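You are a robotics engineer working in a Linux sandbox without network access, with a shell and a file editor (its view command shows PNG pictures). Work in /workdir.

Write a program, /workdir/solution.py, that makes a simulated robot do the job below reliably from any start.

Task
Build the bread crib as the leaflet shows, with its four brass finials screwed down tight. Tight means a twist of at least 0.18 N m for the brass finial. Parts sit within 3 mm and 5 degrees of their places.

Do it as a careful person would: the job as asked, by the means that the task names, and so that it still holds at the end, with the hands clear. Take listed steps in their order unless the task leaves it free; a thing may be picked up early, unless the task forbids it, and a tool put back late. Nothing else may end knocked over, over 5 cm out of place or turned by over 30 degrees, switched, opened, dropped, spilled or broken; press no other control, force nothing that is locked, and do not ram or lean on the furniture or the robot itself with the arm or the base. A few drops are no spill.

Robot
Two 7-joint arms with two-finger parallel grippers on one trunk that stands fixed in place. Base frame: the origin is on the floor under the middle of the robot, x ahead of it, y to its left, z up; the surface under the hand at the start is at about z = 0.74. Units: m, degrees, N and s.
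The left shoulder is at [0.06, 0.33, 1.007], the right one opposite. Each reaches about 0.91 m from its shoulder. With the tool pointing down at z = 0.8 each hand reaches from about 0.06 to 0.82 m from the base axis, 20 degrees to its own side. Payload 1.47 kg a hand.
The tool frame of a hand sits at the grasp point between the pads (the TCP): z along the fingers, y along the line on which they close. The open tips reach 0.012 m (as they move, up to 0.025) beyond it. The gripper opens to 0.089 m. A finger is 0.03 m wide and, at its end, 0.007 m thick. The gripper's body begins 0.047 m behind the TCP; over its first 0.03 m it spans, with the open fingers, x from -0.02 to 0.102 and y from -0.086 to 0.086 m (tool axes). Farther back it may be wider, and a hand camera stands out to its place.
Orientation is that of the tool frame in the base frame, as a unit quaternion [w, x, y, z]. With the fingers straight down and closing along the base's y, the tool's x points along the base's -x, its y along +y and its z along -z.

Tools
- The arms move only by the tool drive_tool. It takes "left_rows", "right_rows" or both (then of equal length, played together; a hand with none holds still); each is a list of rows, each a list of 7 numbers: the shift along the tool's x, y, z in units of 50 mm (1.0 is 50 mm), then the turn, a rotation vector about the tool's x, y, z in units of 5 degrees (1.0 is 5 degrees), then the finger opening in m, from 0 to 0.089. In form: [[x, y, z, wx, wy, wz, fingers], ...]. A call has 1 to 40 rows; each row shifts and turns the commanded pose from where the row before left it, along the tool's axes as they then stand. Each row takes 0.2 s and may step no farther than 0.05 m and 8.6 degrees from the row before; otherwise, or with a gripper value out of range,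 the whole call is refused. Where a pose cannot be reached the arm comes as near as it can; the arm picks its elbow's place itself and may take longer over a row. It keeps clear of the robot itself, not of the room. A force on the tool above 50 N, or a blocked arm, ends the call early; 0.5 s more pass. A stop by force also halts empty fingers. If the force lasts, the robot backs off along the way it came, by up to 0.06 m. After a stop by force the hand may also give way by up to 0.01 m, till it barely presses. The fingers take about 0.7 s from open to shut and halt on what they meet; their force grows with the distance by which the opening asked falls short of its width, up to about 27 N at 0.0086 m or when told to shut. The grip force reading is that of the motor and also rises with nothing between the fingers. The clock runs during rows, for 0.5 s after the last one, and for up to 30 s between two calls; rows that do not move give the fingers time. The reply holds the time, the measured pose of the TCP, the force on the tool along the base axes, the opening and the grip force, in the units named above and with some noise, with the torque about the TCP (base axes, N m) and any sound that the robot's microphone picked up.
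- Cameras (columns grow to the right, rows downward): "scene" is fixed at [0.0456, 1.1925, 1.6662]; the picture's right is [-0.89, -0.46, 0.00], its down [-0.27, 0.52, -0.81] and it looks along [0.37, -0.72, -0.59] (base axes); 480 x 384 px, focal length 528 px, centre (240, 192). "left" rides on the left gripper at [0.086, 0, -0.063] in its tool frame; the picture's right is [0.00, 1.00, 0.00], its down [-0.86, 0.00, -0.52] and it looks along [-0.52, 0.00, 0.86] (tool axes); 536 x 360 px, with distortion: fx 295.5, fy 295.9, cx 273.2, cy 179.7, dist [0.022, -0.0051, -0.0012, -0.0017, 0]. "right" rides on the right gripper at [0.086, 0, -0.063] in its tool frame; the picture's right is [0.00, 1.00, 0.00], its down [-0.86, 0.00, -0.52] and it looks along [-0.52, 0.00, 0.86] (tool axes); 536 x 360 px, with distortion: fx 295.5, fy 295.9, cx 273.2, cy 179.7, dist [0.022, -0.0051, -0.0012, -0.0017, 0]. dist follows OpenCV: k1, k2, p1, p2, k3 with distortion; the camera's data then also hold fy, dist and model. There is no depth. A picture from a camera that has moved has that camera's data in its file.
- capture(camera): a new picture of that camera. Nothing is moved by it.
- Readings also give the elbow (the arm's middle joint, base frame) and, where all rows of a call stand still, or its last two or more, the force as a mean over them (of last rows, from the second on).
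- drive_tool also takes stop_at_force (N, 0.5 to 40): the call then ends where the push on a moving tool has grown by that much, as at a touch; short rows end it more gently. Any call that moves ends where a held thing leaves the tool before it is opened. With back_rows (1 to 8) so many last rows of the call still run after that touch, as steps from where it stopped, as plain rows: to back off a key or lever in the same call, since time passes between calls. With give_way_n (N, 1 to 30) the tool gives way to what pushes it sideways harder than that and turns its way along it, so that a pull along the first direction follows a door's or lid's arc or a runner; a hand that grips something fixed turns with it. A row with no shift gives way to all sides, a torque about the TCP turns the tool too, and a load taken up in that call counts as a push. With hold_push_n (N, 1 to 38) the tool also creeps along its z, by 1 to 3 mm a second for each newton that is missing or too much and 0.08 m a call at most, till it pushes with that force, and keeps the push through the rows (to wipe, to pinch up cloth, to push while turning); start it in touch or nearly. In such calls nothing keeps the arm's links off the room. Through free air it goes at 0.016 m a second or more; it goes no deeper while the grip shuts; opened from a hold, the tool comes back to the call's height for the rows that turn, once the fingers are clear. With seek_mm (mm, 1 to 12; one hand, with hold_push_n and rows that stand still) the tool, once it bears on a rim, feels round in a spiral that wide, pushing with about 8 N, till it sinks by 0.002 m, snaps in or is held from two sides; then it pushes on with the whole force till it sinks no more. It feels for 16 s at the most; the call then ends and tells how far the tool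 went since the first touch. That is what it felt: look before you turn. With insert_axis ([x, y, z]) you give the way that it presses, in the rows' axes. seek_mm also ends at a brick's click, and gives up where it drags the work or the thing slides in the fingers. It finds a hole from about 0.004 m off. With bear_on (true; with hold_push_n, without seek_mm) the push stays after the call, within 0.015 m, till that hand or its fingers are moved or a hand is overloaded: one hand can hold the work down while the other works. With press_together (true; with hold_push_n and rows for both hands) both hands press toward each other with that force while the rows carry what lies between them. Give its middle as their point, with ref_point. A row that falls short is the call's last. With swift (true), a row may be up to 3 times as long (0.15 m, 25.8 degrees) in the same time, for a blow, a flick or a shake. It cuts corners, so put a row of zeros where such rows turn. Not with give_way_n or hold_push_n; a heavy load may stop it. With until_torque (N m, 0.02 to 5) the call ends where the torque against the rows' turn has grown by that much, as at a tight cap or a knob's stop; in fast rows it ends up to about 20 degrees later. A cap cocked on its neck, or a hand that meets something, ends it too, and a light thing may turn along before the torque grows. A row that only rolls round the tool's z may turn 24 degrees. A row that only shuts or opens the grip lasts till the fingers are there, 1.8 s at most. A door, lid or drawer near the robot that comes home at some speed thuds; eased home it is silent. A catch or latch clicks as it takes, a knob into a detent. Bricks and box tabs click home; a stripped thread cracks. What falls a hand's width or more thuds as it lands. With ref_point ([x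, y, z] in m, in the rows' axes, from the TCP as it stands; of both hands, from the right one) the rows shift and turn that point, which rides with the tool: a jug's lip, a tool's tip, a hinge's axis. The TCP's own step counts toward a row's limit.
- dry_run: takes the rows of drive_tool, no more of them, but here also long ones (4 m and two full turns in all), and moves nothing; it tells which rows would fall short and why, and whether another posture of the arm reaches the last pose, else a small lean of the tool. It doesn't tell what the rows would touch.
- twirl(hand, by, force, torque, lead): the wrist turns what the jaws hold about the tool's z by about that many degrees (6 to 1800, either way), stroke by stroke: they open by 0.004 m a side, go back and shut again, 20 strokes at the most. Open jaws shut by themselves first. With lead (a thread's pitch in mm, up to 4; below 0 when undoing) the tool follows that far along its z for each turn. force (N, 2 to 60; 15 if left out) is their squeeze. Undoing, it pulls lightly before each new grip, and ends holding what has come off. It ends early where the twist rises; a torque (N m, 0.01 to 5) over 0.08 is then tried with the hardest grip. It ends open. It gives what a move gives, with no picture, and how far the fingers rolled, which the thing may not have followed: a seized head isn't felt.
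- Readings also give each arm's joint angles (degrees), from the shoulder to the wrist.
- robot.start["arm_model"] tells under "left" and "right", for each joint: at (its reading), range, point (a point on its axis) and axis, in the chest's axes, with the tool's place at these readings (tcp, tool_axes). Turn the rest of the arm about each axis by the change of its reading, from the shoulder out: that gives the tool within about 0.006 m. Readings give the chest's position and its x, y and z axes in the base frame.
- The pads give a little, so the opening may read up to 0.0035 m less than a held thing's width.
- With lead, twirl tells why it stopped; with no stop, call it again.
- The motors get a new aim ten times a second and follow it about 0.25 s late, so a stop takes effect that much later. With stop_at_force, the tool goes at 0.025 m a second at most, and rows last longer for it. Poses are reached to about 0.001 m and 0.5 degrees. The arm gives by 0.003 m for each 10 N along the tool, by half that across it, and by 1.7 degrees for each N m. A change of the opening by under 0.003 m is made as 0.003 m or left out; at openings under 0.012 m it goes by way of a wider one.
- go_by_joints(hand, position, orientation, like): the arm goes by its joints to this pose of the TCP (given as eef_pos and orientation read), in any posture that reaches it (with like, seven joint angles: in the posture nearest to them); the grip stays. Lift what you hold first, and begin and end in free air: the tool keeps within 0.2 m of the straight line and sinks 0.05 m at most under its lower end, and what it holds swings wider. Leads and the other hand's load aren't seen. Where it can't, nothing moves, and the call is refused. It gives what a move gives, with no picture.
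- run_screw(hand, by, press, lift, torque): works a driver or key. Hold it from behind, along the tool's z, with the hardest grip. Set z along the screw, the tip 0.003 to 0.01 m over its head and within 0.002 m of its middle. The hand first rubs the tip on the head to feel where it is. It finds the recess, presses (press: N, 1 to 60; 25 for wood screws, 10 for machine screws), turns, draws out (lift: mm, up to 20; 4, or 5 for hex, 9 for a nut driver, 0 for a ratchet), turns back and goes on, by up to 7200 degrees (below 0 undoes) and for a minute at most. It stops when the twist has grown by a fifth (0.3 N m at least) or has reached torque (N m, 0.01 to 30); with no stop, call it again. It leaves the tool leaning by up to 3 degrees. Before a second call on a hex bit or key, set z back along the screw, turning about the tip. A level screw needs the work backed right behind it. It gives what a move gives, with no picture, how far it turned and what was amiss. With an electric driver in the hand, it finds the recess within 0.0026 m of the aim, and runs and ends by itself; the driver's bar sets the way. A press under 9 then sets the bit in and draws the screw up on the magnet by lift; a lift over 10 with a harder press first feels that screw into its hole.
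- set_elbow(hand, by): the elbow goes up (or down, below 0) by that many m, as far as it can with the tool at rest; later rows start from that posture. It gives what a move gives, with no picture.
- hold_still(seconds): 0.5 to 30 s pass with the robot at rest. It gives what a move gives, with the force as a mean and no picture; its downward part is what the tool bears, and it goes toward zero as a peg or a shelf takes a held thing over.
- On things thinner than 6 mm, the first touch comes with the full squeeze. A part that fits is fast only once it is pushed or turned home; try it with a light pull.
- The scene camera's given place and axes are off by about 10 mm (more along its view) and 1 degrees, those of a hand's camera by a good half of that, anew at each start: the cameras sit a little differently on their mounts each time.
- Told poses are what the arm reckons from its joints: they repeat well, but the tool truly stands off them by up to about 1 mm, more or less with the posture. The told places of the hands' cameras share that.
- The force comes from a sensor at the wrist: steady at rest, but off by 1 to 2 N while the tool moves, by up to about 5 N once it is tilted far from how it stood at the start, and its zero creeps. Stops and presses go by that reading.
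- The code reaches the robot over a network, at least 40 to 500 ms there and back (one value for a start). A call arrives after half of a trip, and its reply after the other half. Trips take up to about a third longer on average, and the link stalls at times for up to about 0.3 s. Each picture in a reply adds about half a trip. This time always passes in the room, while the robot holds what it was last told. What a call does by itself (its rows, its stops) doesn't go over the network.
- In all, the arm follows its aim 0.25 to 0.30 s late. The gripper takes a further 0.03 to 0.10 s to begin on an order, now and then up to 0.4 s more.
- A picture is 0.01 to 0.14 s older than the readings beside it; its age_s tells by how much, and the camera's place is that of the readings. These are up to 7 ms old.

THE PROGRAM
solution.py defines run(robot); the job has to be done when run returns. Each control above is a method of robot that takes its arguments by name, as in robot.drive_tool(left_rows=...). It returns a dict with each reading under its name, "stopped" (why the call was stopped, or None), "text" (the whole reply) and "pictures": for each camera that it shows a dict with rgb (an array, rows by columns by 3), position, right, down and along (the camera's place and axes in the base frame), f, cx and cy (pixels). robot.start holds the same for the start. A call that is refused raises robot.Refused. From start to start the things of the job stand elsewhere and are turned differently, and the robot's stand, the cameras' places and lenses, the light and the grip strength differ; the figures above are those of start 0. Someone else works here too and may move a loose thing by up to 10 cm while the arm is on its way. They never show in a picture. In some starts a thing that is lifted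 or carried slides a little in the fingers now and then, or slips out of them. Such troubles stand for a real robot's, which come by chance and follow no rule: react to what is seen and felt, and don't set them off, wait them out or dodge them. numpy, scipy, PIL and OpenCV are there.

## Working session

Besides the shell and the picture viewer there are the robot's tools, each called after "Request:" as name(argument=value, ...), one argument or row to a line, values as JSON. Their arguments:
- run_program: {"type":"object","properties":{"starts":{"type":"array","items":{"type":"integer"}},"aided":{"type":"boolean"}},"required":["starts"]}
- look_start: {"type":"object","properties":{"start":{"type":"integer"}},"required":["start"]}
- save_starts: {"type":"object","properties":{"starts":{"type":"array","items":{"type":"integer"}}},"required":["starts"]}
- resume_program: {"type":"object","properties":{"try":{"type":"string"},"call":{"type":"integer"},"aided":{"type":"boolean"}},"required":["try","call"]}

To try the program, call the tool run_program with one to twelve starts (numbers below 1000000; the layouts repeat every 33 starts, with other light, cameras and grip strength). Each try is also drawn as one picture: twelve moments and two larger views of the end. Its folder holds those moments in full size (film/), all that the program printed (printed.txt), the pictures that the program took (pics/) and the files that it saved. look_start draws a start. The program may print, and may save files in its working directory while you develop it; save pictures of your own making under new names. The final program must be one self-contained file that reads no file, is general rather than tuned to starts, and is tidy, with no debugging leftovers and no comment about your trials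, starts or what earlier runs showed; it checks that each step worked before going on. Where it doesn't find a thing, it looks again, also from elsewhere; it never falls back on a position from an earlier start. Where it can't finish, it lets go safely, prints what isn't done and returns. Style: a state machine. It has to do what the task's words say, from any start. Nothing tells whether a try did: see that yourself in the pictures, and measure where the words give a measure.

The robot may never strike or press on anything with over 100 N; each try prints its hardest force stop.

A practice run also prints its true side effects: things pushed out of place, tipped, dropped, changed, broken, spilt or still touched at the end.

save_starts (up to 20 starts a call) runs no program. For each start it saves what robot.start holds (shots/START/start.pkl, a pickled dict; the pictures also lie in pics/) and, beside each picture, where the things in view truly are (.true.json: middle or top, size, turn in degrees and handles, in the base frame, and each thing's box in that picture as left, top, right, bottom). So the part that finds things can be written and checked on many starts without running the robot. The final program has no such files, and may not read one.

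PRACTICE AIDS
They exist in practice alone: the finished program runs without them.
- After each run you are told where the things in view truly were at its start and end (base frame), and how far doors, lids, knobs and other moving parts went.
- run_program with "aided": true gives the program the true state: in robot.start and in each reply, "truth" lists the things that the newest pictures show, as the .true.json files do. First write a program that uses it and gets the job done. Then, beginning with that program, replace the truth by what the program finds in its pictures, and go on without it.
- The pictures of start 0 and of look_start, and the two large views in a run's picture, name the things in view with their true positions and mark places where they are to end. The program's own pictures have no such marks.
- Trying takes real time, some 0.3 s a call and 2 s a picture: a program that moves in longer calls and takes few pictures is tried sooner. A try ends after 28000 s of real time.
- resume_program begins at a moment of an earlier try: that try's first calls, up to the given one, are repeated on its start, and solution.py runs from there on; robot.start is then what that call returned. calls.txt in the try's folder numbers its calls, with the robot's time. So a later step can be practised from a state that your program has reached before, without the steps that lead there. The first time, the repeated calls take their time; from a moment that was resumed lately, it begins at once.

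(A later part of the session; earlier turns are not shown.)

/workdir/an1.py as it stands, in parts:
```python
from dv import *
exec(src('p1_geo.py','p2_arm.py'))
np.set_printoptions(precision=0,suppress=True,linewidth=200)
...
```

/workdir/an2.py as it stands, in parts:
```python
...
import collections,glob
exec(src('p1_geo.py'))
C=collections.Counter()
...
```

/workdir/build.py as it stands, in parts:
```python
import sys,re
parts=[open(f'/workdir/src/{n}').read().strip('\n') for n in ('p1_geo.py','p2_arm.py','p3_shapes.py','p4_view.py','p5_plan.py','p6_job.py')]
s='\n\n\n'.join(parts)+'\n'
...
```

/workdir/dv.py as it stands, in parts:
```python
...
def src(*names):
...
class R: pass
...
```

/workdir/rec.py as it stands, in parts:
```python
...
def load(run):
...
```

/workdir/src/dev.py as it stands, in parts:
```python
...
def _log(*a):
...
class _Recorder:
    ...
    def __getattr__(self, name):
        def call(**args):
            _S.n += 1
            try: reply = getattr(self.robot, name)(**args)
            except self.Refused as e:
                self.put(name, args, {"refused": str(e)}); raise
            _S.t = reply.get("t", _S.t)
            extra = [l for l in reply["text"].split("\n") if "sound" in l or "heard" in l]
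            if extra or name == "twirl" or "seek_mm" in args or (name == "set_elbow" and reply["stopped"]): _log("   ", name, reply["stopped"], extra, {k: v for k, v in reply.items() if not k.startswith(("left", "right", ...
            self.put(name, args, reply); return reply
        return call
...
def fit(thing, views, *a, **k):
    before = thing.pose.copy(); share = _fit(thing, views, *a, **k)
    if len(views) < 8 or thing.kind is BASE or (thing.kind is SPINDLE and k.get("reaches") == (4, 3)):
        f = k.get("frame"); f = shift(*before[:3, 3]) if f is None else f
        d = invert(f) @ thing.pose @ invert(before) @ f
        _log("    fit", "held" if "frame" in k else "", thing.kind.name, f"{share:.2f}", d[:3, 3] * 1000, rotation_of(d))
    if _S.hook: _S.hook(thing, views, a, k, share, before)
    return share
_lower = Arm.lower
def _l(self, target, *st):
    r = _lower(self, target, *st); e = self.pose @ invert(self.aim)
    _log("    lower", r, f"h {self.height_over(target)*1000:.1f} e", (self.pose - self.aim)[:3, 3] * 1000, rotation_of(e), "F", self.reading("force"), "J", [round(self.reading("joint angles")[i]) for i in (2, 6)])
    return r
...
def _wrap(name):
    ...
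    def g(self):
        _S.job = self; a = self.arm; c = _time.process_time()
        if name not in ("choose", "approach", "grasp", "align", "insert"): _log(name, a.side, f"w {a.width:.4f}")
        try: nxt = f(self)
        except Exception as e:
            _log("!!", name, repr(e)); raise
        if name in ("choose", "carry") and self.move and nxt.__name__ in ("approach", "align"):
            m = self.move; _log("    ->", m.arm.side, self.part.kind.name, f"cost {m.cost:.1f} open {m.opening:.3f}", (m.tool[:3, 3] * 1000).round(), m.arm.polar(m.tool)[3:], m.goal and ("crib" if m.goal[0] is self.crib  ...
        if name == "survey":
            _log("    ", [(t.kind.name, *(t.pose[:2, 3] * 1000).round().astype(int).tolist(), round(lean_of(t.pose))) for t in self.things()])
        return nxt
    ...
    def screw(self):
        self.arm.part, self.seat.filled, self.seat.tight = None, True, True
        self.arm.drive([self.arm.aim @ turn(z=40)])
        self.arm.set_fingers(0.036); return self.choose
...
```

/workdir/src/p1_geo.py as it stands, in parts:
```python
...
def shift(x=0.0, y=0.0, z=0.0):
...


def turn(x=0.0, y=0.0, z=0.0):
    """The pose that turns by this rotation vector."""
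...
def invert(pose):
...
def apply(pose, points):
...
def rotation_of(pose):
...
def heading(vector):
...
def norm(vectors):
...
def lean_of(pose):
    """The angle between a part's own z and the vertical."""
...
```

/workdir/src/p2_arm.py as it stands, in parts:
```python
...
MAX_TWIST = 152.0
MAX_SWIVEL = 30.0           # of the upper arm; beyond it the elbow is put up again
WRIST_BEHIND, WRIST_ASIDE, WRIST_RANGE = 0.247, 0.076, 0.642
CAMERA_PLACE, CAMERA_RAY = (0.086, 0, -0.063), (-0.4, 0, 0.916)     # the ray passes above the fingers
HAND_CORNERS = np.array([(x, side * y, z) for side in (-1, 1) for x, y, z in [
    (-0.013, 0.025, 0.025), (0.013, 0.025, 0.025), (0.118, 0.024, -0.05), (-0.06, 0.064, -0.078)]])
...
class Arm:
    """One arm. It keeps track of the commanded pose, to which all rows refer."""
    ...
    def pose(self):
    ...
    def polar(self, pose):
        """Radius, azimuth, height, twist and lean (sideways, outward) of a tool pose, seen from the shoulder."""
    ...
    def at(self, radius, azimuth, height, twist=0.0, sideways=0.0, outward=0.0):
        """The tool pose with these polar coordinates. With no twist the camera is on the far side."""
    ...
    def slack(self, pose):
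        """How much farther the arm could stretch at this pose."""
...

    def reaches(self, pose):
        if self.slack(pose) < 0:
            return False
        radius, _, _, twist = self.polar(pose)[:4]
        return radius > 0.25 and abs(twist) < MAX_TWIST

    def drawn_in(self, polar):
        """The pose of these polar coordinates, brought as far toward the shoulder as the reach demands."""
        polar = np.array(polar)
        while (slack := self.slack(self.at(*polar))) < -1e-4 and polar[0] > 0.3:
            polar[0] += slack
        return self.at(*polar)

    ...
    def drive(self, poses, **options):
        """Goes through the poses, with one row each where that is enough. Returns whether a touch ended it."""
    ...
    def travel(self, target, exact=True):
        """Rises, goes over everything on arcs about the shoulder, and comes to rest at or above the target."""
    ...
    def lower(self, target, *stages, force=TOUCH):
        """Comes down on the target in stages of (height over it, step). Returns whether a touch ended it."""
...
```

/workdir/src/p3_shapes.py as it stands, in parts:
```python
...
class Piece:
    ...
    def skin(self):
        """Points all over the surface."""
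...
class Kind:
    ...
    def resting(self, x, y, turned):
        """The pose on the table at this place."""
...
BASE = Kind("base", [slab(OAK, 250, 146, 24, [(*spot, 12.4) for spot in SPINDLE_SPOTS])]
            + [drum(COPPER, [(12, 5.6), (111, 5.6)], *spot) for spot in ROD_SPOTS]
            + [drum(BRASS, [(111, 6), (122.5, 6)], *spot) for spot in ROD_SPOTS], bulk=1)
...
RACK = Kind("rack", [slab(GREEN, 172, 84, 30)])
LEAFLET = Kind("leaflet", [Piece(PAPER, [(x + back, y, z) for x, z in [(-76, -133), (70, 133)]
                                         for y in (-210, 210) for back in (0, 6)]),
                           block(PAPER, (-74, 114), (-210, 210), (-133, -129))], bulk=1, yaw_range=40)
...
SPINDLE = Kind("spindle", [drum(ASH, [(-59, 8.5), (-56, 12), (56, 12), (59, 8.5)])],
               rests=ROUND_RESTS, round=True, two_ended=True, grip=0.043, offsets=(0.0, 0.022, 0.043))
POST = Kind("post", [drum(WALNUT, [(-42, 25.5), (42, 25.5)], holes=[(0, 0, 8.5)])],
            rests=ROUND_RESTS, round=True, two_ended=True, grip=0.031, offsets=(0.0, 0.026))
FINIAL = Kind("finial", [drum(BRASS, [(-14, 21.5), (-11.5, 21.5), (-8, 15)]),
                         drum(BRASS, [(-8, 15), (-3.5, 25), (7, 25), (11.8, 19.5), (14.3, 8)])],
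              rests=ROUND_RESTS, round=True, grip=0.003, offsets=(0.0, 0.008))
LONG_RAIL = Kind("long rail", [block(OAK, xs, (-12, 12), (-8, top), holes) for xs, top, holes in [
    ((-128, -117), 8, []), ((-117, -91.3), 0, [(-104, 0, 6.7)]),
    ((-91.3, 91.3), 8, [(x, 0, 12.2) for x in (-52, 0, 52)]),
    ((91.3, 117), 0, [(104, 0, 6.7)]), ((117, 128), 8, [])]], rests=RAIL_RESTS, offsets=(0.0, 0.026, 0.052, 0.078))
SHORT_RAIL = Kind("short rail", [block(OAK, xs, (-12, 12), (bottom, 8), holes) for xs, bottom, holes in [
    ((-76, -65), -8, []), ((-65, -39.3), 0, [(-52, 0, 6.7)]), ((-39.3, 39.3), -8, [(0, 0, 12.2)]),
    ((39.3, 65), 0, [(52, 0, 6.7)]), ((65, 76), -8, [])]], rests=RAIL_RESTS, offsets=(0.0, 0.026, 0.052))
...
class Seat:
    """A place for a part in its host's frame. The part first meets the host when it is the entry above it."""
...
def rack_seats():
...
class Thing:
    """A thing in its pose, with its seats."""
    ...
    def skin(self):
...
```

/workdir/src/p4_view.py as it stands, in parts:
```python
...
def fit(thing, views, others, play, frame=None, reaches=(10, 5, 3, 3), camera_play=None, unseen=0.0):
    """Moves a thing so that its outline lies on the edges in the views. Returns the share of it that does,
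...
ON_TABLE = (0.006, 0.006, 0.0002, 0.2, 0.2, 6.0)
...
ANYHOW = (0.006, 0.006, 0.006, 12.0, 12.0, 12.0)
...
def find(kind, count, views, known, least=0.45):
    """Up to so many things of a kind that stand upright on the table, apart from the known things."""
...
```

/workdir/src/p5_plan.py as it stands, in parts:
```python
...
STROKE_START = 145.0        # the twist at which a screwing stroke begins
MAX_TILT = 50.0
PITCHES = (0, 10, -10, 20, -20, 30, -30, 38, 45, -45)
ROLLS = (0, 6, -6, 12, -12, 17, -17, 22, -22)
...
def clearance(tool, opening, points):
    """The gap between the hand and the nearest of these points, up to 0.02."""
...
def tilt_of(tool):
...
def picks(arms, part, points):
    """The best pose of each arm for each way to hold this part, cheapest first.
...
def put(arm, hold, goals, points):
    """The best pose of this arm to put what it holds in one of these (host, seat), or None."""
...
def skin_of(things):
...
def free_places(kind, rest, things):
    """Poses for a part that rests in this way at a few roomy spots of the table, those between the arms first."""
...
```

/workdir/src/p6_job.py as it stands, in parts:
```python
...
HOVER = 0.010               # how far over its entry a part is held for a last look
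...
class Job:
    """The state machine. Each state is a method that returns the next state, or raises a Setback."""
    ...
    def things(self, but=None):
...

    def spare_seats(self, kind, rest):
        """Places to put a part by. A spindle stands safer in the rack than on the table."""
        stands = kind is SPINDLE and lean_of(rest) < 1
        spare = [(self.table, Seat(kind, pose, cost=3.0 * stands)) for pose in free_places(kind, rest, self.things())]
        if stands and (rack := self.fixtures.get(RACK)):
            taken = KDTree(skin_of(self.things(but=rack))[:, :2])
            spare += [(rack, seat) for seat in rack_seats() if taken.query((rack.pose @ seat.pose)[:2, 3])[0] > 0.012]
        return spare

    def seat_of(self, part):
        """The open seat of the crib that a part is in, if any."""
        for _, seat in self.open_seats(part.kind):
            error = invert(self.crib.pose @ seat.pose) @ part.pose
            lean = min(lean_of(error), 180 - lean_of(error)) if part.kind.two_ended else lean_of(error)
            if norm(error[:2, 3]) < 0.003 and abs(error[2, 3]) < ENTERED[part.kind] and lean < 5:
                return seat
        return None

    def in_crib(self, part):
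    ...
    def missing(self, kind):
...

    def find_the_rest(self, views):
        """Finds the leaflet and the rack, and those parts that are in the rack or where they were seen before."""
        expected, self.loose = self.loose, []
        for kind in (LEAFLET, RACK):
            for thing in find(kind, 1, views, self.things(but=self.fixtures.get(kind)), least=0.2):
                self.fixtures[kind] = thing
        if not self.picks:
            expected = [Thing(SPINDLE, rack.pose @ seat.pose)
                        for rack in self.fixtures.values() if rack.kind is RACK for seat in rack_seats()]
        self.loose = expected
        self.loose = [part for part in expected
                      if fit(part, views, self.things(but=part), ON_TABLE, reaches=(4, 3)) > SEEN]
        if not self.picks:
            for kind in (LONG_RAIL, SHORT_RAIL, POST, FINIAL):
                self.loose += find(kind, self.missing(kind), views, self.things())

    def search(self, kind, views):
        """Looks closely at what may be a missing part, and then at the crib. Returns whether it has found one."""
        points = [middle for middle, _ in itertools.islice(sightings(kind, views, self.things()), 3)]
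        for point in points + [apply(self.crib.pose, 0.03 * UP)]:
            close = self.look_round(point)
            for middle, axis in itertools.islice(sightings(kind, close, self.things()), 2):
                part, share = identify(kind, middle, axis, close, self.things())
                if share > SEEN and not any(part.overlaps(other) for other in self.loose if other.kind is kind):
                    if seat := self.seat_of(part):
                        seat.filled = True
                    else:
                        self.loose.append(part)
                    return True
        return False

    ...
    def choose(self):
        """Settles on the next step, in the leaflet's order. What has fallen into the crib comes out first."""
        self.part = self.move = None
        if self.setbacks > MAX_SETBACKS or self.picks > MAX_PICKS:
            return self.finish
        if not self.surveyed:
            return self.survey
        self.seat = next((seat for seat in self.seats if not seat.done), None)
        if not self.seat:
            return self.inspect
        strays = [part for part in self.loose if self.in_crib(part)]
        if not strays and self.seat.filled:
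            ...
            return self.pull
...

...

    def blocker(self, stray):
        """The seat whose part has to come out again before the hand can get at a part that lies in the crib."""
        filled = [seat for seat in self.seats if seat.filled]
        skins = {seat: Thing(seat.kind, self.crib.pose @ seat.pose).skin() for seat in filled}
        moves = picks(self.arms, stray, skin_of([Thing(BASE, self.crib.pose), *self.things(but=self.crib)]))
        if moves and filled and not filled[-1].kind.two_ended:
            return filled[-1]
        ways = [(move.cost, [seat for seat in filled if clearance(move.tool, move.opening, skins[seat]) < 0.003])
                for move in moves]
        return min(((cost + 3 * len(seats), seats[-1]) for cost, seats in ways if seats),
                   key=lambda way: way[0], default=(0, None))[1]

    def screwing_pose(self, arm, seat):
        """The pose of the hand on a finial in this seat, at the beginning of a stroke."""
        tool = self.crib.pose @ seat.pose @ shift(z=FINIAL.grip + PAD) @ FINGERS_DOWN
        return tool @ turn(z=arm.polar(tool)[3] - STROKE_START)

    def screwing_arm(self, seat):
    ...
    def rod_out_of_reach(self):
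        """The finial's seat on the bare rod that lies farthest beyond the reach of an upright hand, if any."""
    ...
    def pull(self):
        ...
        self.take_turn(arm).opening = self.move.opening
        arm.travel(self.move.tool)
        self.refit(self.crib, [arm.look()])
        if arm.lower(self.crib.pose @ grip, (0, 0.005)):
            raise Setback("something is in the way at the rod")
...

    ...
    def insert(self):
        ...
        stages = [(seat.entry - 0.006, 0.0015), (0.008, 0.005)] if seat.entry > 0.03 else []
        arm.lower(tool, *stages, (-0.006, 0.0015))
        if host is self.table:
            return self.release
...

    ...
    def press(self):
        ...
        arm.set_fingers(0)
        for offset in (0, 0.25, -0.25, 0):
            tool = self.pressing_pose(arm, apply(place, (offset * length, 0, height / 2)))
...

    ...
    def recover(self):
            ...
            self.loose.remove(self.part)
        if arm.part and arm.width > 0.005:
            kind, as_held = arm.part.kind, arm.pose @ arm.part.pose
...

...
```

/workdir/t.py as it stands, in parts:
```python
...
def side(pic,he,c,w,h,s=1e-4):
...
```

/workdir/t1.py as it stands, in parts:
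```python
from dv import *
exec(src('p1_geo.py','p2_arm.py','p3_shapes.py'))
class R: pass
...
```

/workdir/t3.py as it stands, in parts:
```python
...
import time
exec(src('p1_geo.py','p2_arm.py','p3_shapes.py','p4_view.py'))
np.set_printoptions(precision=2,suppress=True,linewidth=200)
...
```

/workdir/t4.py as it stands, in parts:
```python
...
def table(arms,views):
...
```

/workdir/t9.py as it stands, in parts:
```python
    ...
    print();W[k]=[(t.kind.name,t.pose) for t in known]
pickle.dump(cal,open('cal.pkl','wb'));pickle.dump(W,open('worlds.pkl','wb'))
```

```bash
cd /workdir; cat > ed.py <<'EOF'
def sub(path, old, new):
    path='/workdir/src/'+path
    s=open(path).read(); assert s.count(old)==1,(path,old[:70],s.count(old)); open(path,'w').write(s.replace(old,new))
def between(path, a, b, new):
    path='/workdir/src/'+path
    s=open(path).read(); assert s.count(a)==1,(a,s.count(a)); i=s.index(a); j=s.index(b,i+1) if b else len(s); open(path,'w').write(s[:i]+new+s[j:])
EOF
python - <<'EOF'
from ed import *
p='p6_job.py'
sub(p,'for offset in (0, 0.25, -0.25, 0):','for offset in (0, 0.2, -0.2, 0):')
sub(p,'''self.seat = next((seat for seat in self.seats if not seat.done), None)''','''self.seat = max((seat for seat in self.seats if not seat.done), key=lambda seat: seat.filled, default=None)''')
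sub(p,'''        if arm.part and arm.width > 0.005:''','''        arm.drive([arm.aim])
        if arm.part and arm.width > 0.005:''')
sub(p,'''        arm.travel(self.move.tool)
        return self.align
''','''        arm.travel(self.move.tool)
        return self.align if self.surveyed else self.insert
''')
sub(p,'''        arm.lower(tool, *stages, (-0.006, 0.0015))
        if host is self.table''','''        arm.lower(tool, (seat.entry + HOVER, 0.005), *stages, (-0.006, 0.0015))
        if host is self.table''')
between(p,'    def spare_seats(','    def seat_of(','''    def rack_seats(self):
        """The seats of the rack over which there is nothing."""
        if not (rack := self.fixtures.get(RACK)):
            return []
        taken = KDTree(skin_of(self.things(but=rack))[:, :2])
        return [(rack, seat) for seat in rack_seats() if taken.query((rack.pose @ seat.pose)[:2, 3])[0] > 0.012]

    def spare_seats(self, kind, rest):
        """Places to put a part by. A spindle stands safer in the rack than on the table."""
        stands = kind is SPINDLE and lean_of(rest) < 1
        spare = [(self.table, Seat(kind, pose, cost=3.0 * stands)) for pose in free_places(kind, rest, self.things())]
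        return spare + self.rack_seats() * stands

''')
between(p,'    def find_the_rest(','    def search(','''    def find_the_rest(self, views):
        """Finds the leaflet and the rack, and the parts that are where they were seen before or laid out."""
        expected, self.loose = self.loose, []
        for kind in (LEAFLET, RACK):
            for thing in find(kind, 1, views, self.things(but=self.fixtures.get(kind)), least=0.2):
                self.fixtures[kind] = thing
        self.confirm(expected, views)
        if self.missing(SPINDLE) > 0:
            self.confirm([Thing(SPINDLE, rack.pose @ seat.pose) for rack, seat in self.rack_seats()], views)
        if not self.picks:
            for kind in (LONG_RAIL, SHORT_RAIL, POST, FINIAL):
                self.loose += find(kind, self.missing(kind), views, self.things())

    def confirm(self, parts, views):
        """Adds those of these parts to the loose ones that the views bear out."""
        self.loose += [part for part in parts if fit(part, views, self.things() + parts, ON_TABLE, reaches=(4, 3)) > 0.5]

''')
between(p,'    def blocker(','    def screwing_pose(','''    def blocker(self, stray):
        """The seat whose part has to come out again before the hand can get at a part that lies in the crib."""
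        filled = [seat for seat in self.seats if seat.filled]
        moves = picks(self.arms, stray, skin_of([Thing(BASE, self.crib.pose), *self.things(but=self.crib)]))
        if not moves or picks(self.arms, stray, skin_of(self.things())):
            return None
        if filled[-1].kind not in (SPINDLE, POST):
            return filled[-1]
        skins = {seat: Thing(seat.kind, self.crib.pose @ seat.pose).skin() for seat in filled}
        ways = {move: [seat for seat in filled if clearance(move.tool, move.opening, skins[seat]) < 0.003]
                for move in moves}
        seats = ways[min(moves, key=lambda move: move.cost + 3 * len(ways[move]))]
        return (seats or filled)[-1]

''')
p='dev.py'
sub(p,'self.arm.part, self.seat.filled, self.seat.tight = None, True, True','self.arm.part, self.seat.filled, self.seat.fast = None, True, True')
sub(p,'''def _l(self, target, *st):
    r = _lower(self, target, *st)''','''def _l(self, target, *st, **k):
    r = _lower(self, target, *st, **k)''')
sub(p,'''    if len(views) < 8 or thing.kind is BASE or (thing.kind is SPINDLE and k.get("reaches") == (4, 3)):''','''    if a[1] is not ANYHOW and (len(views) < 8 or thing.kind is BASE or k.get("reaches") == (4, 3)):''')
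sub(p,'''_lower = Arm.lower''','''_identify = identify
def identify(kind, middle, axis, *a):
    part, share = _identify(kind, middle, axis, *a)
    _log("    identify", kind.name, f"{share:.2f}", middle * 1000, "->", part.pose[:3, 3] * 1000, f"lean {lean_of(part.pose):.0f} yaw {heading(part.pose[:3, kind.long_axis]):.0f}")
    return part, share
_lower = Arm.lower''')
sub(p,'''nxt.__name__ in ("approach", "align"):''','''nxt.__name__ in ("approach", "align", "insert"):''')
sub(p,'''m.arm.side, self.part.kind.name,''','''m.arm.side, (self.part or m.arm.part).kind.name,''')
EOF
cat > t11.py <<'EOF'
# offline planner test: t11.py MODE starts...   MODE: plain | stray
from dv import *
import pickle,time
exec(src('p1_geo.py','p2_arm.py','p3_shapes.py','p4_view.py','p5_plan.py','p6_job.py'))
np.set_printoptions(precision=3,suppress=True,linewidth=200)
W=pickle.load(open('worlds.pkl','rb'))
K={k.name:k for k in (BASE,RACK,LEAFLET,POST,FINIAL,LONG_RAIL,SHORT_RAIL,SPINDLE)}
def world(k):
    r=R();r.start=pickle.load(open(f'shots/{k}/start.pkl','rb'));J=Job(r);J.surveyed=True
    T=[Thing(K[n],p) for n,p in W[k]];J.crib=T[0];J.crib.seats=J.seats;J.fixtures={LEAFLET:T[1],RACK:T[2]}
    J.loose=T[3:]+[Thing(SPINDLE,T[2].pose@s.pose) for s in rack_seats()];return J
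def step(J):
    st=J.choose().__name__
    if st=='inspect': return None
    if st=='choose': return 'unseat'
    if st in('press','regrip'): J.seat.fast=True;return ''
    if st=='pull':
        seat=J.rod_out_of_reach();arm=J.screwing_arm(seat);w=(arm.shoulder-(J.crib.pose@seat.pose)[:3,3])*(1,1,0);J.crib.pose=shift(*w/norm(w)*.015)@J.crib.pose;return 'pull'
    kind=J.part.kind;a=J.move;J.loose.remove(J.part);J.picks+=1
    b=put(a.arm,a.hold,J.goals,skin_of(J.things()));host,seat=b.goal
    if host is J.crib: seat.filled=True
    else: J.loose.append(Thing(kind,host.pose@seat.pose))
    return f'{kind.name[:2]}:{a.arm.side[0]}{a.cost:.1f}+{b.cost:.1f}/{tilt_of(a.tool):.0f}/{tilt_of(b.tool):.0f}'+('' if host is J.crib else '>rack' if host.kind else f'>T{lean_of(seat.pose):.0f}')
if sys.argv[1]=='plain':
  for k in map(int,sys.argv[2:]):
    J=world(k);t0=time.process_time();out=[]
    while (s:=step(J)) is not None: out.append(s)
    print(k,len([s for s in out if s]),*[s for s in out if '>' in s or 'pull' in s or ':' in s and float(s.split('+')[0][4:])+float(s.split('+')[1].split('/')[0])>4.5],f'[{time.process_time()-t0:.0f}s]',flush=True)
else:
  kind=K[sys.argv[1].replace('_',' ')];where=sys.argv[2]
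  for seed in map(int,sys.argv[3:]):
    g=np.random.default_rng(seed);J=world(seed%12)
    order=[s for s in J.seats];first=[s.kind for s in order].index(kind);n=first+g.integers(sum(s.kind is kind for s in order))
    same=[s for s in order if s.kind is kind];g.shuffle(same);order[first:first+len(same)]=same
    for s in order[:n+1]:
        J.loose.remove(next(p for p in J.loose if p.kind is s.kind));s.filled=s.fast=s is not order[n]
    others=[p for p in J.loose if p.kind is kind]
    tree=KDTree(skin_of(J.things()))
    while True:
        rest=turn(z=g.uniform(0,360))@kind.rests[g.integers(1,len(kind.rests))]
        if where=='table': pose=kind.resting(g.uniform(.3,.8),g.uniform(-.45,.45),rest)
        else: pose=shift(z=.0241)@kind.resting(*apply(J.crib.pose,(g.uniform(-.11,.11),g.uniform(-.06,.06),0))[:2],rest)
        p=Thing(kind,pose);sk=p.skin();sk=sk[sk[:,2]>sk[:,2].min()+.004]
        if tree.query(sk)[0].min()>.0035 and (where!='table' or not J.in_crib(p)): break
    J.loose.append(p);t0=time.process_time();out=[]
    try:
        while any(q.kind is kind for q in J.loose) and len(out)<30 and (s:=step(J)) is not None: out.append(s)
    except Setback as e: out.append('STUCK '+str(e))
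    print(seed,n,pose[:2,3],f'lean{lean_of(pose):.0f}',*[s for s in out if '>' in s or 'ST' in s or ':' in s and float(s.split('+')[0][4:])>3],f'[{time.process_time()-t0:.0f}s]',flush=True)
EOF
export OMP_NUM_THREADS=1 OPENBLAS_NUM_THREADS=1; (python t11.py plain 0 1 2 3 4 5 > a.txt 2>&1 & python t11.py plain 6 7 8 9 10 11 > b.txt 2>&1; wait); cat a.txt b.txt | cut -c1-260
```

```text
0 20 [17s]
1 22 lo:l6.0+0.4/17/0 fi:r2.4+3.9/10/10>T0 fi:l3.5+5.4/30/30>T0 [35s]
2 21 fi:r0.5+3.0/0/0>T0 [24s]
3 21 fi:r0.6+3.2/0/0>T0 [22s]
4 21 fi:r2.5+4.6/20/20>T0 [24s]
5 20 [17s]
6 23 lo:l6.1+1.1/20/10 sh:r6.3+4.2/30/30>T0 fi:r2.0+3.7/10/10>T0 fi:r2.9+4.7/20/20>T0 [60s]
7 21 sh:l6.8+0.3/22/0 fi:r3.5+5.0/30/30>T0 [27s]
8 22 fi:r0.5+3.2/0/0>T0 fi:r1.9+4.1/10/10>T0 [24s]
9 21 po:r3.9+2.5/30/30 lo:l6.5+0.3/22/0 sh:r4.8+1.8/23/20 fi:r0.7+3.2/0/0>T0 [37s]
10 22 sh:r7.0+1.8/26/20 fi:r0.5+3.2/0/0>T0 fi:r1.5+4.0/10/10>T0 [34s]
11 25 pull pull pull po:l1.8+2.4/10/10>T0 lo:l4.6+1.8/23/20 fi:l1.7+4.1/10/10>T0 [36s]
```

```bash
cd /workdir; export OMP_NUM_THREADS=1 OPENBLAS_NUM_THREADS=1; ( (timeout 270 python t11.py spindle table 0 1 2 3 4 5; timeout 290 python t11.py spindle base 0 1 2 3 4 5 6 7) > a.txt 2>&1 & (timeout 180 python t11.py post table 0 1 2 3 4; timeout 180 python t11.py finial table 0 1 2 3 4 5; timeout 200 python t11.py short_rail table 0 1 2) > b.txt 2>&1; wait); cat a.txt b.txt | cut -c1-240
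```

```text
0 6 [0.301 0.322] lean90 sp:r0.5+9.5/0/0>T90 sp:r5.0+3.2/45/45 [38s]
1 3 [ 0.714 -0.082] lean90 sp:r0.5+9.6/0/0>T90 sp:l5.1+3.2/45/45 [48s]
2 6 [ 0.375 -0.061] lean90 sp:r5.0+3.4/45/45 [6s]
3 6 [ 0.54  -0.306] lean90 sp:r0.5+9.7/0/0>T90 sp:r5.0+3.3/45/45 [49s]
4 5 [0.488 0.272] lean90 sp:r6.0+3.9/45/45 [8s]
5 5 [ 0.492 -0.082] lean90 sp:r5.1+3.4/45/45 [7s]
0 6 [0.494 0.125] lean90 sp:l0.4+1.7/0/0>rack sp:l4.5+10.8/21/20>T90 sp:r5.1+3.2/45/45 [52s]
1 3 [ 0.488 -0.065] lean90 sp:l0.5+1.7/0/0>rack sp:r6.2+3.1/45/45 [16s]
2 6 [0.515 0.072] lean90 sp:l0.5+1.7/0/0>rack sp:l5.3+3.2/45/45 [12s]
3 6 [0.5   0.082] lean90 sp:l0.5+1.8/0/0>rack sp:r2.3+10.3/10/10>T90 sp:r5.0+3.3/45/45 [56s]
4 5 [0.453 0.075] lean90 sp:r0.9+9.5/0/0>T90 sp:r5.0+3.1/45/45 [53s]
5 5 [0.376 0.016] lean90 sp:l5.1+3.0/45/45 [7s]
6 3 [ 0.536 -0.077] lean90 sp:r5.0+3.3/45/45 [8s]
7 7 [0.577 0.063] lean90 sp:l0.5+1.8/0/0>rack sp:l3.4+11.0/20/20>T90 sp:r5.0+3.3/45/45 [56s]
0 11 [0.308 0.282] lean90 po:r5.0+3.4/45/45 [3s]
1 9 [ 0.714 -0.082] lean90 po:r0.5+9.7/0/0>T90 po:l5.0+3.3/45/45 [23s]
2 11 [0.346 0.09 ] lean90 po:l5.0+3.4/45/45 [4s]
3 11 [ 0.591 -0.365] lean90 po:r5.1+3.4/45/45 [3s]
4 10 [ 0.701 -0.293] lean90 po:r5.0+3.4/45/45 [3s]
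0 19 [0.308 0.282] lean90 STUCK there is no way to bring a finial to its place [19s]
1 17 [ 0.774 -0.169] lean90 fi:r2.4+3.6/10/10>T0 STUCK there is no way to bring a finial to its place [29s]
2 19 [0.346 0.09 ] lean90 STUCK there is no way to bring a finial to its place [20s]
3 19 [ 0.591 -0.365] lean90 STUCK there is no way to bring a finial to its place [18s]
4 18 [ 0.701 -0.293] lean90 STUCK there is no way to bring a finial to its place [19s]
5 18 [ 0.443 -0.401] lean90 STUCK there is no way to bring a finial to its place [20s]
0 15 [0.308 0.282] lean90 sh:l5.5+4.7/45/45 [7s]
1 14 [ 0.774 -0.169] lean90 sh:r6.4+14.4/45/45>T90 sh:r5.3+4.7/45/45 [17s]
2 15 [0.346 0.09 ] lean90 sh:l5.0+14.5/45/45>T90 sh:r5.4+4.7/45/45 [18s]
```

```bash
cd /workdir; cat > t12.py <<'EOF'
from dv import *
exec(src('p1_geo.py','p2_arm.py'))
np.set_printoptions(precision=3,suppress=True,linewidth=200)
from scipy.optimize import least_squares
r=R();r.start=load('020_start0')[0][2];M=r.start['arm_model']['left'];A=Arm(r,'left')
P=np.array(M['point']);X=np.array(M['axis']);q0=np.array(M['at']);rng=np.array(M['range'])
if len(sys.argv)>1: print(np.c_[P,X,q0],M['tcp'],M['tool_axes'])
T0=shift(*M['tcp']);T0[:3,:3]=np.array(M['tool_axes']).T
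def fk(q):
    T=shift(*r.start['chest position']);pts=[]
    for p,x,d in zip(P,X,q-q0):
        pts.append(apply(T,p));T=T@shift(*p)@turn(*x*d)@shift(*-p)
    return T@T0,np.array(pts)
def ik(T,q):
    def f(q):
        E=invert(T)@fk(q)[0];return np.r_[E[:3,3]*1000,rotation_of(E)*3,q[2]*0.02]
    s=least_squares(f,np.clip(q,rng[:,0]+1,rng[:,1]-1),bounds=rng.T,max_nfev=30);return s.x,norm(s.fun[:6])
qs=np.array(r.start['left_joint angles']);p0=A.polar(A.pose)
for rad in (.33,.45,.58):
  for name,sw,out in [('out45',0,45),('out60',0,60),('in30',0,-30),('in45',0,-45),('in60',0,-60),('side45',45,0),('side60',60,0),('s42o42',42,42),('s42i42',42,-42)]:
    q=qs;p1=np.array([rad,-10,.775,0,sw,out])
    if not A.reaches(A.at(*p1)): continue
    for s in np.linspace(0,1,7)[1:]: q,e=ik(A.at(*(p0+(p1-p0)*s)),q)
    T,pts=fk(q);print(rad,name,f'err {e:.0f}',q.round().astype(int),'wrist',apply(invert(T),pts[5]),f'z {pts[5][2]-.74:.3f}',f'elbow {pts[3][2]:.2f}')
EOF
python t12.py 1
```

```text
[[   0.06     0.33     0.       0.       0.      -1.      35.1  ]
 [   0.06     0.33     0.       0.575    0.818    0.     -27.48 ]
 [  -0.051    0.408    0.26     0.378   -0.265   -0.887  -15.9  ]
 [  -0.006    0.394    0.283    0.354    0.927   -0.126  123.07 ]
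 [   0.322    0.274    0.321   -0.923    0.368    0.112   -7.27 ]
 [   0.322    0.274    0.321    0.37     0.929   -0.001   83.62 ]
 [   0.393    0.245    0.224    0.001    0.       1.    -158.24 ]] [0.3924, 0.2454, 0.0743] [[-1.0, -0.0003, 0.0012], [-0.0002, 1.0, -0.0001], [-0.0012, -0.0001, -1.0]]
0.33 out45 err 0 [ 36  33 -25 178  -7 -73  14] wrist [-0.074 -0.019 -0.247] z 0.157 elbow 1.23
0.33 out60 err 0 [ 102 -108 -131  173  -12  -94 -103] wrist [ 0.017  0.074 -0.247] z 0.173 elbow 0.89
0.33 in30 err 0 [ 10  17   0 130   0  63   0] wrist [-0.076 -0.    -0.247] z 0.287 elbow 1.27
0.33 in45 err 0 [ 10  29   0 115   0  80   0] wrist [-0.076 -0.    -0.247] z 0.263 elbow 1.24
0.33 in60 err 0 [ 10  42   0 100   0  97   0] wrist [-0.076 -0.    -0.247] z 0.224 elbow 1.19
0.33 side45 err 0 [ 33  13   0 144 -51  57  64] wrist [-0.033 -0.069 -0.247] z 0.258 elbow 1.28
0.33 side60 err 0 [ 40  23   0 137 -52  71  72] wrist [-0.024 -0.072 -0.247] z 0.221 elbow 1.26
0.33 s42o42 err 0 [ 40   8   0 162 -99  57 124] wrist [ 0.043 -0.063 -0.247] z 0.225 elbow 1.29
0.33 s42i42 err 0 [ 27  36   0 112 -24  88  31] wrist [-0.065 -0.039 -0.247] z 0.224 elbow 1.21
0.45 out45 err 0 [ 10  27   0 159   0 -51   0] wrist [-0.076 -0.    -0.247] z 0.156 elbow 1.24
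0.45 out60 err 0 [ 10  44   0 156   0 -80   0] wrist [-0.076 -0.    -0.247] z 0.093 elbow 1.18
0.45 in30 err 0 [ 10  35   0 100   0  75   0] wrist [-0.076 -0.    -0.247] z 0.287 elbow 1.22
0.45 in45 err 0 [10 49  0 80  0 96  0] wrist [-0.076 -0.    -0.247] z 0.263 elbow 1.16
0.45 in60 err 0 [ 10  68   0  53   0 120   0] wrist [-0.076 -0.    -0.247] z 0.224 elbow 1.07
0.45 side45 err 0 [ 28  27   0 121 -50  61  55] wrist [-0.044 -0.062 -0.247] z 0.254 elbow 1.24
0.45 side60 err 0 [ 34  36   0 114 -55  75  62] wrist [-0.036 -0.067 -0.247] z 0.216 elbow 1.21
0.45 s42o42 err 0 [  29   20    0  143 -105   53  115] wrist [ 0.032 -0.069 -0.247] z 0.222 elbow 1.27
0.45 s42i42 err 0 [ 25  54   0  78 -26 102  23] wrist [-0.07  -0.029 -0.247] z 0.221 elbow 1.14
0.58 out45 err 0 [ 10  35   0 134   0 -34   0] wrist [-0.076 -0.    -0.247] z 0.156 elbow 1.22
0.58 out60 err 0 [ 10  46   0 134   0 -59   0] wrist [-0.076 -0.    -0.247] z 0.093 elbow 1.17
0.58 in30 err 0 [10 67  0 44  0 99  0] wrist [-0.076 -0.    -0.247] z 0.287 elbow 1.08
0.58 side45 err 0 [ 25  46   0  90 -48  68  43] wrist [-0.056 -0.052 -0.247] z 0.246 elbow 1.17
0.58 side60 err 0 [ 29  53   0  82 -56  81  48] wrist [-0.051 -0.057 -0.247] z 0.208 elbow 1.14
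0.58 s42o42 err 0 [  23   34    0  118 -103   48  103] wrist [ 0.017 -0.074 -0.247] z 0.216 elbow 1.22
```

```bash
cd /workdir; python - <<'EOF'
from ed import *
p='p2_arm.py'
sub(p,'''WRIST_BEHIND, WRIST_ASIDE, WRIST_RANGE = 0.247, 0.076, 0.642
''','''WRIST_BEHIND, WRIST_ASIDE, WRIST_RANGE = 0.247, 0.076, 0.642
UPPER_ARM, FOREARM, FOREARM_KINK = 0.298, 0.351, 12.7
''')
between(p,'    def reaches(','    def drawn_in(','''    def wrist_roll(self, pose):
        """About the angle of the last joint at this pose, with the elbow up."""
        offset = pose[:3, 3] - WRIST_BEHIND * pose[:3, 2] - self.shoulder
        wrist = norm(offset[:2]) - WRIST_ASIDE, offset[2]
        cosine = (FOREARM ** 2 + norm(wrist) ** 2 - UPPER_ARM ** 2) / (2 * FOREARM * norm(wrist))
        droop = np.degrees(np.arccos(min(cosine, 1))) + FOREARM_KINK - heading(wrist)
        return heading((turn(z=heading(offset)) @ turn(y=droop))[:3, 0] @ pose[:3, :3])

    def reaches(self, pose):
        if self.slack(pose) < 0:
            return False
        (radius, _, _, twist), roll = self.polar(pose)[:4], self.wrist_roll(pose)
        return radius > 0.25 and max(abs(twist), abs(roll)) < MAX_TWIST and abs(roll - twist) < 70

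''')
p='p5_plan.py'
sub(p,'MAX_TILT = 50.0','MAX_TILT = 62.0')
sub(p,'38, 45, -45)','38, 45, -45, 60, -60)')
s=open('t12.py').read()
s=s.replace("    if not A.reaches(A.at(*p1)): continue\n","    if A.slack(A.at(*p1))<0: continue\n").replace("q.round().astype(int),'wrist',apply(invert(T),pts[5]),f'z {pts[5][2]-.74:.3f}',f'elbow {pts[3][2]:.2f}')","int(q[6]),int(A.wrist_roll(T)),A.reaches(T),end=' | ')")
open('t12.py','w').write(s)
EOF
python t12.py; echo; export OMP_NUM_THREADS=1 OPENBLAS_NUM_THREADS=1; ( (timeout 400 python t11.py finial table 0 1 2 3 4 5; timeout 150 python t11.py post base 0 1 2 3) > a.txt 2>&1 & (timeout 280 python t11.py finial base 0 1 2 3; timeout 250 python t11.py long_rail table 0 1 2 3 4 5) > b.txt 2>&1; wait); cat a.txt b.txt | cut -c1-300
```

```text
0.33 out45 err 0 14 179 False | 0.33 out60 err 0 -103 -179 False | 0.33 in30 err 0 0 0 True | 0.33 in45 err 0 0 0 True | 0.33 in60 err 0 0 0 True | 0.33 side45 err 0 64 75 False | 0.33 side60 err 0 71 83 False | 0.33 s42o42 err 0 124 151 False | 0.33 s42i42 err 0 30 35 True | 0.45 out45 err 0 0 179 False | 0.45 out60 err 0 0 179 False | 0.45 in30 err 0 0 0 True | 0.45 in45 err 0 0 0 True | 0.45 in60 err 0 0 0 True | 0.45 side45 err 0 54 63 True | 0.45 side60 err 0 61 70 False | 0.45 s42o42 err 0 115 134 False | 0.45 s42i42 err 0 22 26 True | 0.58 out45 err 0 0 179 False | 0.58 out60 err 0 0 179 False | 0.58 in30 err 0 0 0 True | 0.58 side45 err 0 42 48 True | 0.58 side60 err 0 48 54 True | 0.58 s42o42 err 0 102 118 False | 
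0 19 [0.308 0.282] lean90 fi:l5.7+12.5/17/0>T90 fi:l3.6+7.6/30/60>T0 [26s]
1 17 [ 0.774 -0.169] lean90 fi:r2.4+3.6/10/10>T0 fi:r1.7+12.9/6/0>T90 fi:r3.6+8.0/30/60>T0 [34s]
2 19 [0.346 0.09 ] lean90 fi:l0.5+12.9/0/0>T90 fi:l3.6+7.9/30/60>T0 [25s]
3 19 [ 0.591 -0.365] lean90 fi:r3.7+7.5/30/60>T0 [4s]
4 18 [ 0.701 -0.293] lean90 fi:r3.9+7.9/30/60>T0 [4s]
5 18 [ 0.443 -0.401] lean90 fi:r0.5+12.8/0/0>T90 fi:r3.8+7.7/30/60>T0 [27s]
0 11 [0.399 0.154] lean90 sp:l0.4+2.1/0/0>rack sp:l0.4+1.8/0/0>rack sp:l0.4+1.8/0/0>rack po:l1.1+9.4/0/0>T90 po:r3.6+4.4/30/60 [34s]
1 9 [0.477 0.055] lean90 sp:l0.5+1.8/0/0>rack sp:l0.5+1.8/0/0>rack sp:l0.5+1.8/0/0>rack po:r4.2+10.6/20/20>T90 po:l3.6+4.7/30/60 [38s]
2 11 [0.506 0.184] lean90 sp:l0.5+2.0/0/0>rack sp:l0.5+1.9/0/0>rack po:l4.2+9.5/12/0>T90 po:r3.6+4.5/30/60 [30s]
3 11 [0.5   0.082] lean90 sp:l0.5+2.1/0/0>rack sp:l0.4+1.9/0/0>rack po:l3.5+9.3/6/0>T90 po:r3.6+4.4/30/60 [30s]
0 19 [0.466 0.192] lean90 fi:l0.5+3.0/0/0>T0 fi:r0.5+3.0/0/0>T0 fi:l0.5+2.9/0/0>T0 sh:r0.5+2.2/0/0>T0 sh:r0.5+2.2/0/0>T0 lo:l0.5+2.3/0/0>T0 lo:l0.5+2.3/0/0>T0 sp:l0.4+2.1/0/0>rack sp:l0.4+1.9/0/0>rack fi:r6.3+13.1/26/20>T90 [83s]
1 17 [ 0.488 -0.065] lean90 fi:r0.5+2.9/0/0>T0 sh:r0.5+2.2/0/0>T0 sh:r0.5+2.2/0/0>T0 lo:l0.5+2.3/0/0>T0 lo:l0.5+2.3/0/0>T0 po:l0.5+2.3/0/0>T0 sp:l0.5+1.8/0/0>rack sp:l0.5+1.8/0/0>rack fi:r6.4+12.5/20/10>T90 [74s]
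2 19 [0.506 0.184] lean90 fi:r0.5+3.0/0/0>T0 fi:l0.5+2.9/0/0>T0 fi:l0.5+2.9/0/0>T0 sh:l0.5+2.2/0/0>T0 sh:l0.5+2.2/0/0>T0 lo:r0.5+2.2/0/0>T0 lo:r0.5+2.2/0/0>T0 sp:l0.5+2.0/0/0>rack sp:l0.5+1.9/0/0>rack fi:l4.2+11.8/12/0>T90 [90s]
0 13 [0.308 0.282] lean90 lo:l6.2+13.5/45/45>T90 lo:r6.6+2.4/60/30 [17s]
1 12 [ 0.774 -0.169] lean90 lo:r5.7+13.3/45/45>T90 lo:l6.5+2.4/60/30 [18s]
2 13 [0.346 0.09 ] lean90 lo:r3.8+14.3/30/60>T90 lo:r6.5+2.4/60/30 [19s]
3 13 [ 0.591 -0.365] lean90 lo:r6.6+2.4/60/30 [7s]
4 13 [ 0.701 -0.293] lean180 lo:l6.7+13.5/45/45>T90 lo:r6.5+2.4/60/30 [17s]
5 13 [ 0.443 -0.401] lean90 lo:l3.6+14.4/30/60>T90 lo:r6.6+2.4/60/30 [17s]
```

```bash
cd /workdir; python - <<'EOF'
from ed import *
sub('dev.py','''            self.put(name, args, reply); return reply''','''            if "until_torque" in args:
                s = "left" if "left_rows" in args else "right"; _log("    stroke", len(args[s + "_rows"]), reply[s + "_force"], reply[s + "_torque"], reply[s + "_eef_pos"][2], (reply["stopped"] or "")[:18])
            self.put(name, args, reply); return reply''')
EOF
python build.py
```

```text
['align', 'approach', 'carry', 'choose', 'finish', 'grasp', 'insert', 'inspect', 'press', 'pull', 'recover', 'regrip', 'release', 'screw', 'survey', 'tighten', 'unscrew']
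```

Request:
run_program(
  starts=[12,16,17],
  aided=true,
)

```text
start 12: the program ran to its end; ended at 2557 s after 983 calls; force stops 0; side effects: none; picture: runs/021_start12/film.png
truly, at the start (base frame, m): crib base middle [0.482, -0.002, 0.807], turned -19.0 degrees; ash spindle middle [0.564, 0.299, 0.804], turned -90.0 degrees; ash spindle middle [0.564, 0.253, 0.804], turned -90.0 degrees; ash spindle middle [0.564, 0.207, 0.804], turned -90.0 degrees; ash spindle middle [0.564, 0.161, 0.804], turned -90.0 degrees; ash spindle middle [0.616, 0.299, 0.804], turned -90.0 degrees; ash spindle middle [0.616, 0.253, 0.804], turned -90.0 degrees; ash spindle middle [0.616, 0.207, 0.804], turned -90.0 degrees; ash spindle middle [0.616, 0.161, 0.804], turned -90.0 degrees; turned post middle [0.672, -0.397, 0.782], turned -68.0 degrees; turned post middle [0.727, -0.209, 0.782], turned -82.0 degrees; turned post middle [0.484, -0.209, 0.782], turned 18.0 degrees; turned post middle [0.485, -0.275, 0.782], turned -169.0 degrees; long rail middle [0.69, 0.152, 0.748], turned 80.0 degrees; short rail middle [0.614, -0.27, 0.748], turned 43.0 degrees; long rail middle [0.758, 0.071, 0.748], turned -92.0 degrees
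truly, at the end (base frame, m): crib base middle [0.481, -0.001, 0.807], turned -20.0 degrees; ash spindle middle [0.547, 0.031, 0.804], turned -79.0 degrees; ash spindle middle [0.512, -0.067, 0.804], turned -139.0 degrees; ash spindle middle [0.498, 0.048, 0.804], turned -79.0 degrees; ash spindle middle [0.414, -0.032, 0.804], turned 121.0 degrees; ash spindle middle [0.383, 0.034, 0.804], turned 131.0 degrees; ash spindle middle [0.463, -0.049, 0.804], turned -141.0 degrees; ash spindle middle [0.449, 0.066, 0.804], turned -60.0 degrees; ash spindle middle [0.579, -0.036, 0.804], turned -157.0 degrees; turned post middle [0.4, 0.083, 0.806], turned 36.0 degrees; turned post middle [0.596, 0.013, 0.806], turned -50.0 degrees; turned post middle [0.561, -0.085, 0.806], turned 19.0 degrees; turned post middle [0.365, -0.014, 0.806], turned -47.0 degrees; long rail middle [0.498, 0.048, 0.856], turned 160.0 degrees; short rail middle [0.578, -0.035, 0.856], turned 70.0 degrees; long rail middle [0.463, -0.049, 0.856], turned -20.0 degrees
grasp: the fingers did not close on the long rail
carry: stopped in row 6 (right hand): the held thing left the tool; the commanded pose is now the measured one
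tighten: the finial does not take the twist
tighten: the finial does not take the twist
tighten: the finial does not take the twist
tighten: the finial does not take the twist
insert: the finial does not go in
insert: the finial does not go in
screw: the finial is not on its rod
The crib is built and its finials are tight.
real 5571 cpu 116 sim 2556.6

start 16: the program ran to its end; ended at 2040 s after 758 calls; force stops 0; side effects: none; picture: runs/021_start16/film.png
truly, at the start (base frame, m): crib base middle [0.595, 0.0, 0.807], turned -90.0 degrees; ash spindle middle [0.564, 0.349, 0.804], turned -90.0 degrees; ash spindle middle [0.564, 0.303, 0.804], turned -90.0 degrees; ash spindle middle [0.564, 0.257, 0.804], turned -90.0 degrees; ash spindle middle [0.564, 0.211, 0.804], turned -90.0 degrees; ash spindle middle [0.616, 0.349, 0.804], turned -90.0 degrees; ash spindle middle [0.616, 0.303, 0.804], turned -90.0 degrees; ash spindle middle [0.616, 0.257, 0.804], turned -90.0 degrees; ash spindle middle [0.616, 0.211, 0.804], turned -90.0 degrees; turned post middle [0.561, -0.311, 0.782], turned -165.0 degrees; turned post middle [0.602, -0.479, 0.782], turned -126.0 degrees; turned post middle [0.643, -0.362, 0.782], turned -165.0 degrees; turned post middle [0.414, -0.264, 0.782], turned 156.0 degrees; long rail middle [0.704, 0.125, 0.748], turned -91.0 degrees; short rail middle [0.555, -0.204, 0.748], turned 16.0 degrees; long rail middle [0.772, 0.136, 0.748], turned -88.0 degrees
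truly, at the end (base frame, m): crib base middle [0.598, 0.003, 0.807], turned -91.0 degrees; ash spindle middle [0.65, 0.003, 0.804], turned -168.0 degrees; ash spindle middle [0.651, 0.055, 0.804], turned -29.0 degrees; ash spindle middle [0.597, -0.101, 0.804], turned -122.0 degrees; ash spindle middle [0.599, 0.107, 0.804], turned -51.0 degrees; ash spindle middle [0.649, -0.049, 0.804], turned 144.0 degrees; ash spindle middle [0.546, 0.004, 0.804], turned 149.0 degrees; ash spindle middle [0.546, -0.048, 0.804], turned 160.0 degrees; ash spindle middle [0.546, 0.056, 0.804], turned 8.0 degrees; turned post middle [0.649, -0.102, 0.806], turned 154.0 degrees; turned post middle [0.547, 0.108, 0.806], turned -97.0 degrees; turned post middle [0.545, -0.1, 0.806], turned 66.0 degrees; turned post middle [0.651, 0.106, 0.806], turned -103.0 degrees; long rail middle [0.546, 0.004, 0.856], turned -91.0 degrees; short rail middle [0.597, -0.101, 0.856], turned -1.0 degrees; long rail middle [0.65, 0.002, 0.856], turned -91.0 degrees
carry: stopped in row 4 (right hand): the held thing left the tool; the commanded pose is now the measured one
carry: stopped in row 8 (right hand): the held thing left the tool; the commanded pose is now the measured one
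tighten: the finial does not take the twist
tighten: the finial does not take the twist
The crib is built and its finials are tight.
real 4550 cpu 99 sim 2040.1

start 17: the program ran to its end; ended at 2207 s after 840 calls; force stops 0; side effects: none; picture: runs/021_start17/film.png
truly, at the start (base frame, m): crib base middle [0.497, 0.051, 0.807], turned 101.0 degrees; ash spindle middle [0.614, 0.349, 0.804], turned -90.0 degrees; ash spindle middle [0.614, 0.303, 0.804], turned -90.0 degrees; ash spindle middle [0.614, 0.257, 0.804], turned -90.0 degrees; ash spindle middle [0.614, 0.211, 0.804], turned -90.0 degrees; ash spindle middle [0.666, 0.349, 0.804], turned -90.0 degrees; ash spindle middle [0.666, 0.303, 0.804], turned -90.0 degrees; ash spindle middle [0.666, 0.257, 0.804], turned -90.0 degrees; ash spindle middle [0.666, 0.211, 0.804], turned -90.0 degrees; turned post middle [0.551, -0.245, 0.782], turned -62.0 degrees; turned post middle [0.868, -0.268, 0.782], turned -15.0 degrees; turned post middle [0.497, -0.298, 0.782], turned -102.0 degrees; turned post middle [0.789, -0.282, 0.782], turned -76.0 degrees; long rail middle [0.764, 0.189, 0.748], turned -91.0 degrees; short rail middle [0.642, -0.19, 0.748], turned -78.0 degrees; long rail middle [0.828, 0.141, 0.748], turned -86.0 degrees
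truly, at the end (base frame, m): crib base middle [0.496, 0.051, 0.807], turned 101.0 degrees; ash spindle middle [0.557, 0.01, 0.804], turned 157.0 degrees; ash spindle middle [0.516, -0.051, 0.804], turned -110.0 degrees; ash spindle middle [0.445, 0.042, 0.804], turned 159.0 degrees; ash spindle middle [0.538, 0.112, 0.804], turned -10.0 degrees; ash spindle middle [0.455, -0.009, 0.804], turned 109.0 degrees; ash spindle middle [0.547, 0.061, 0.804], turned -79.0 degrees; ash spindle middle [0.477, 0.153, 0.804], turned -53.0 degrees; ash spindle middle [0.435, 0.093, 0.804], turned 5.0 degrees; turned post middle [0.528, 0.163, 0.806], turned 1.0 degrees; turned post middle [0.464, -0.06, 0.806], turned -83.0 degrees; turned post middle [0.567, -0.041, 0.806], turned -132.0 degrees; turned post middle [0.426, 0.143, 0.806], turned 72.0 degrees; long rail middle [0.547, 0.061, 0.856], turned -79.0 degrees; short rail middle [0.516, -0.051, 0.856], turned -169.0 degrees; long rail middle [0.445, 0.042, 0.856], turned -79.0 degrees
carry: stopped in row 4 (right hand): the held thing left the tool; the commanded pose is now the measured one
carry: stopped in row 10 (left hand): the held thing left the tool; the commanded pose is now the measured one
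approach: the long rail is not where it was
tighten: the finial does not take the twist
tighten: the finial does not take the twist
tighten: the finial does not take the twist
tighten: the finial does not take the twist
Not done: a spindle is not seen in its place.
real 4497 cpu 113 sim 2207.2
```

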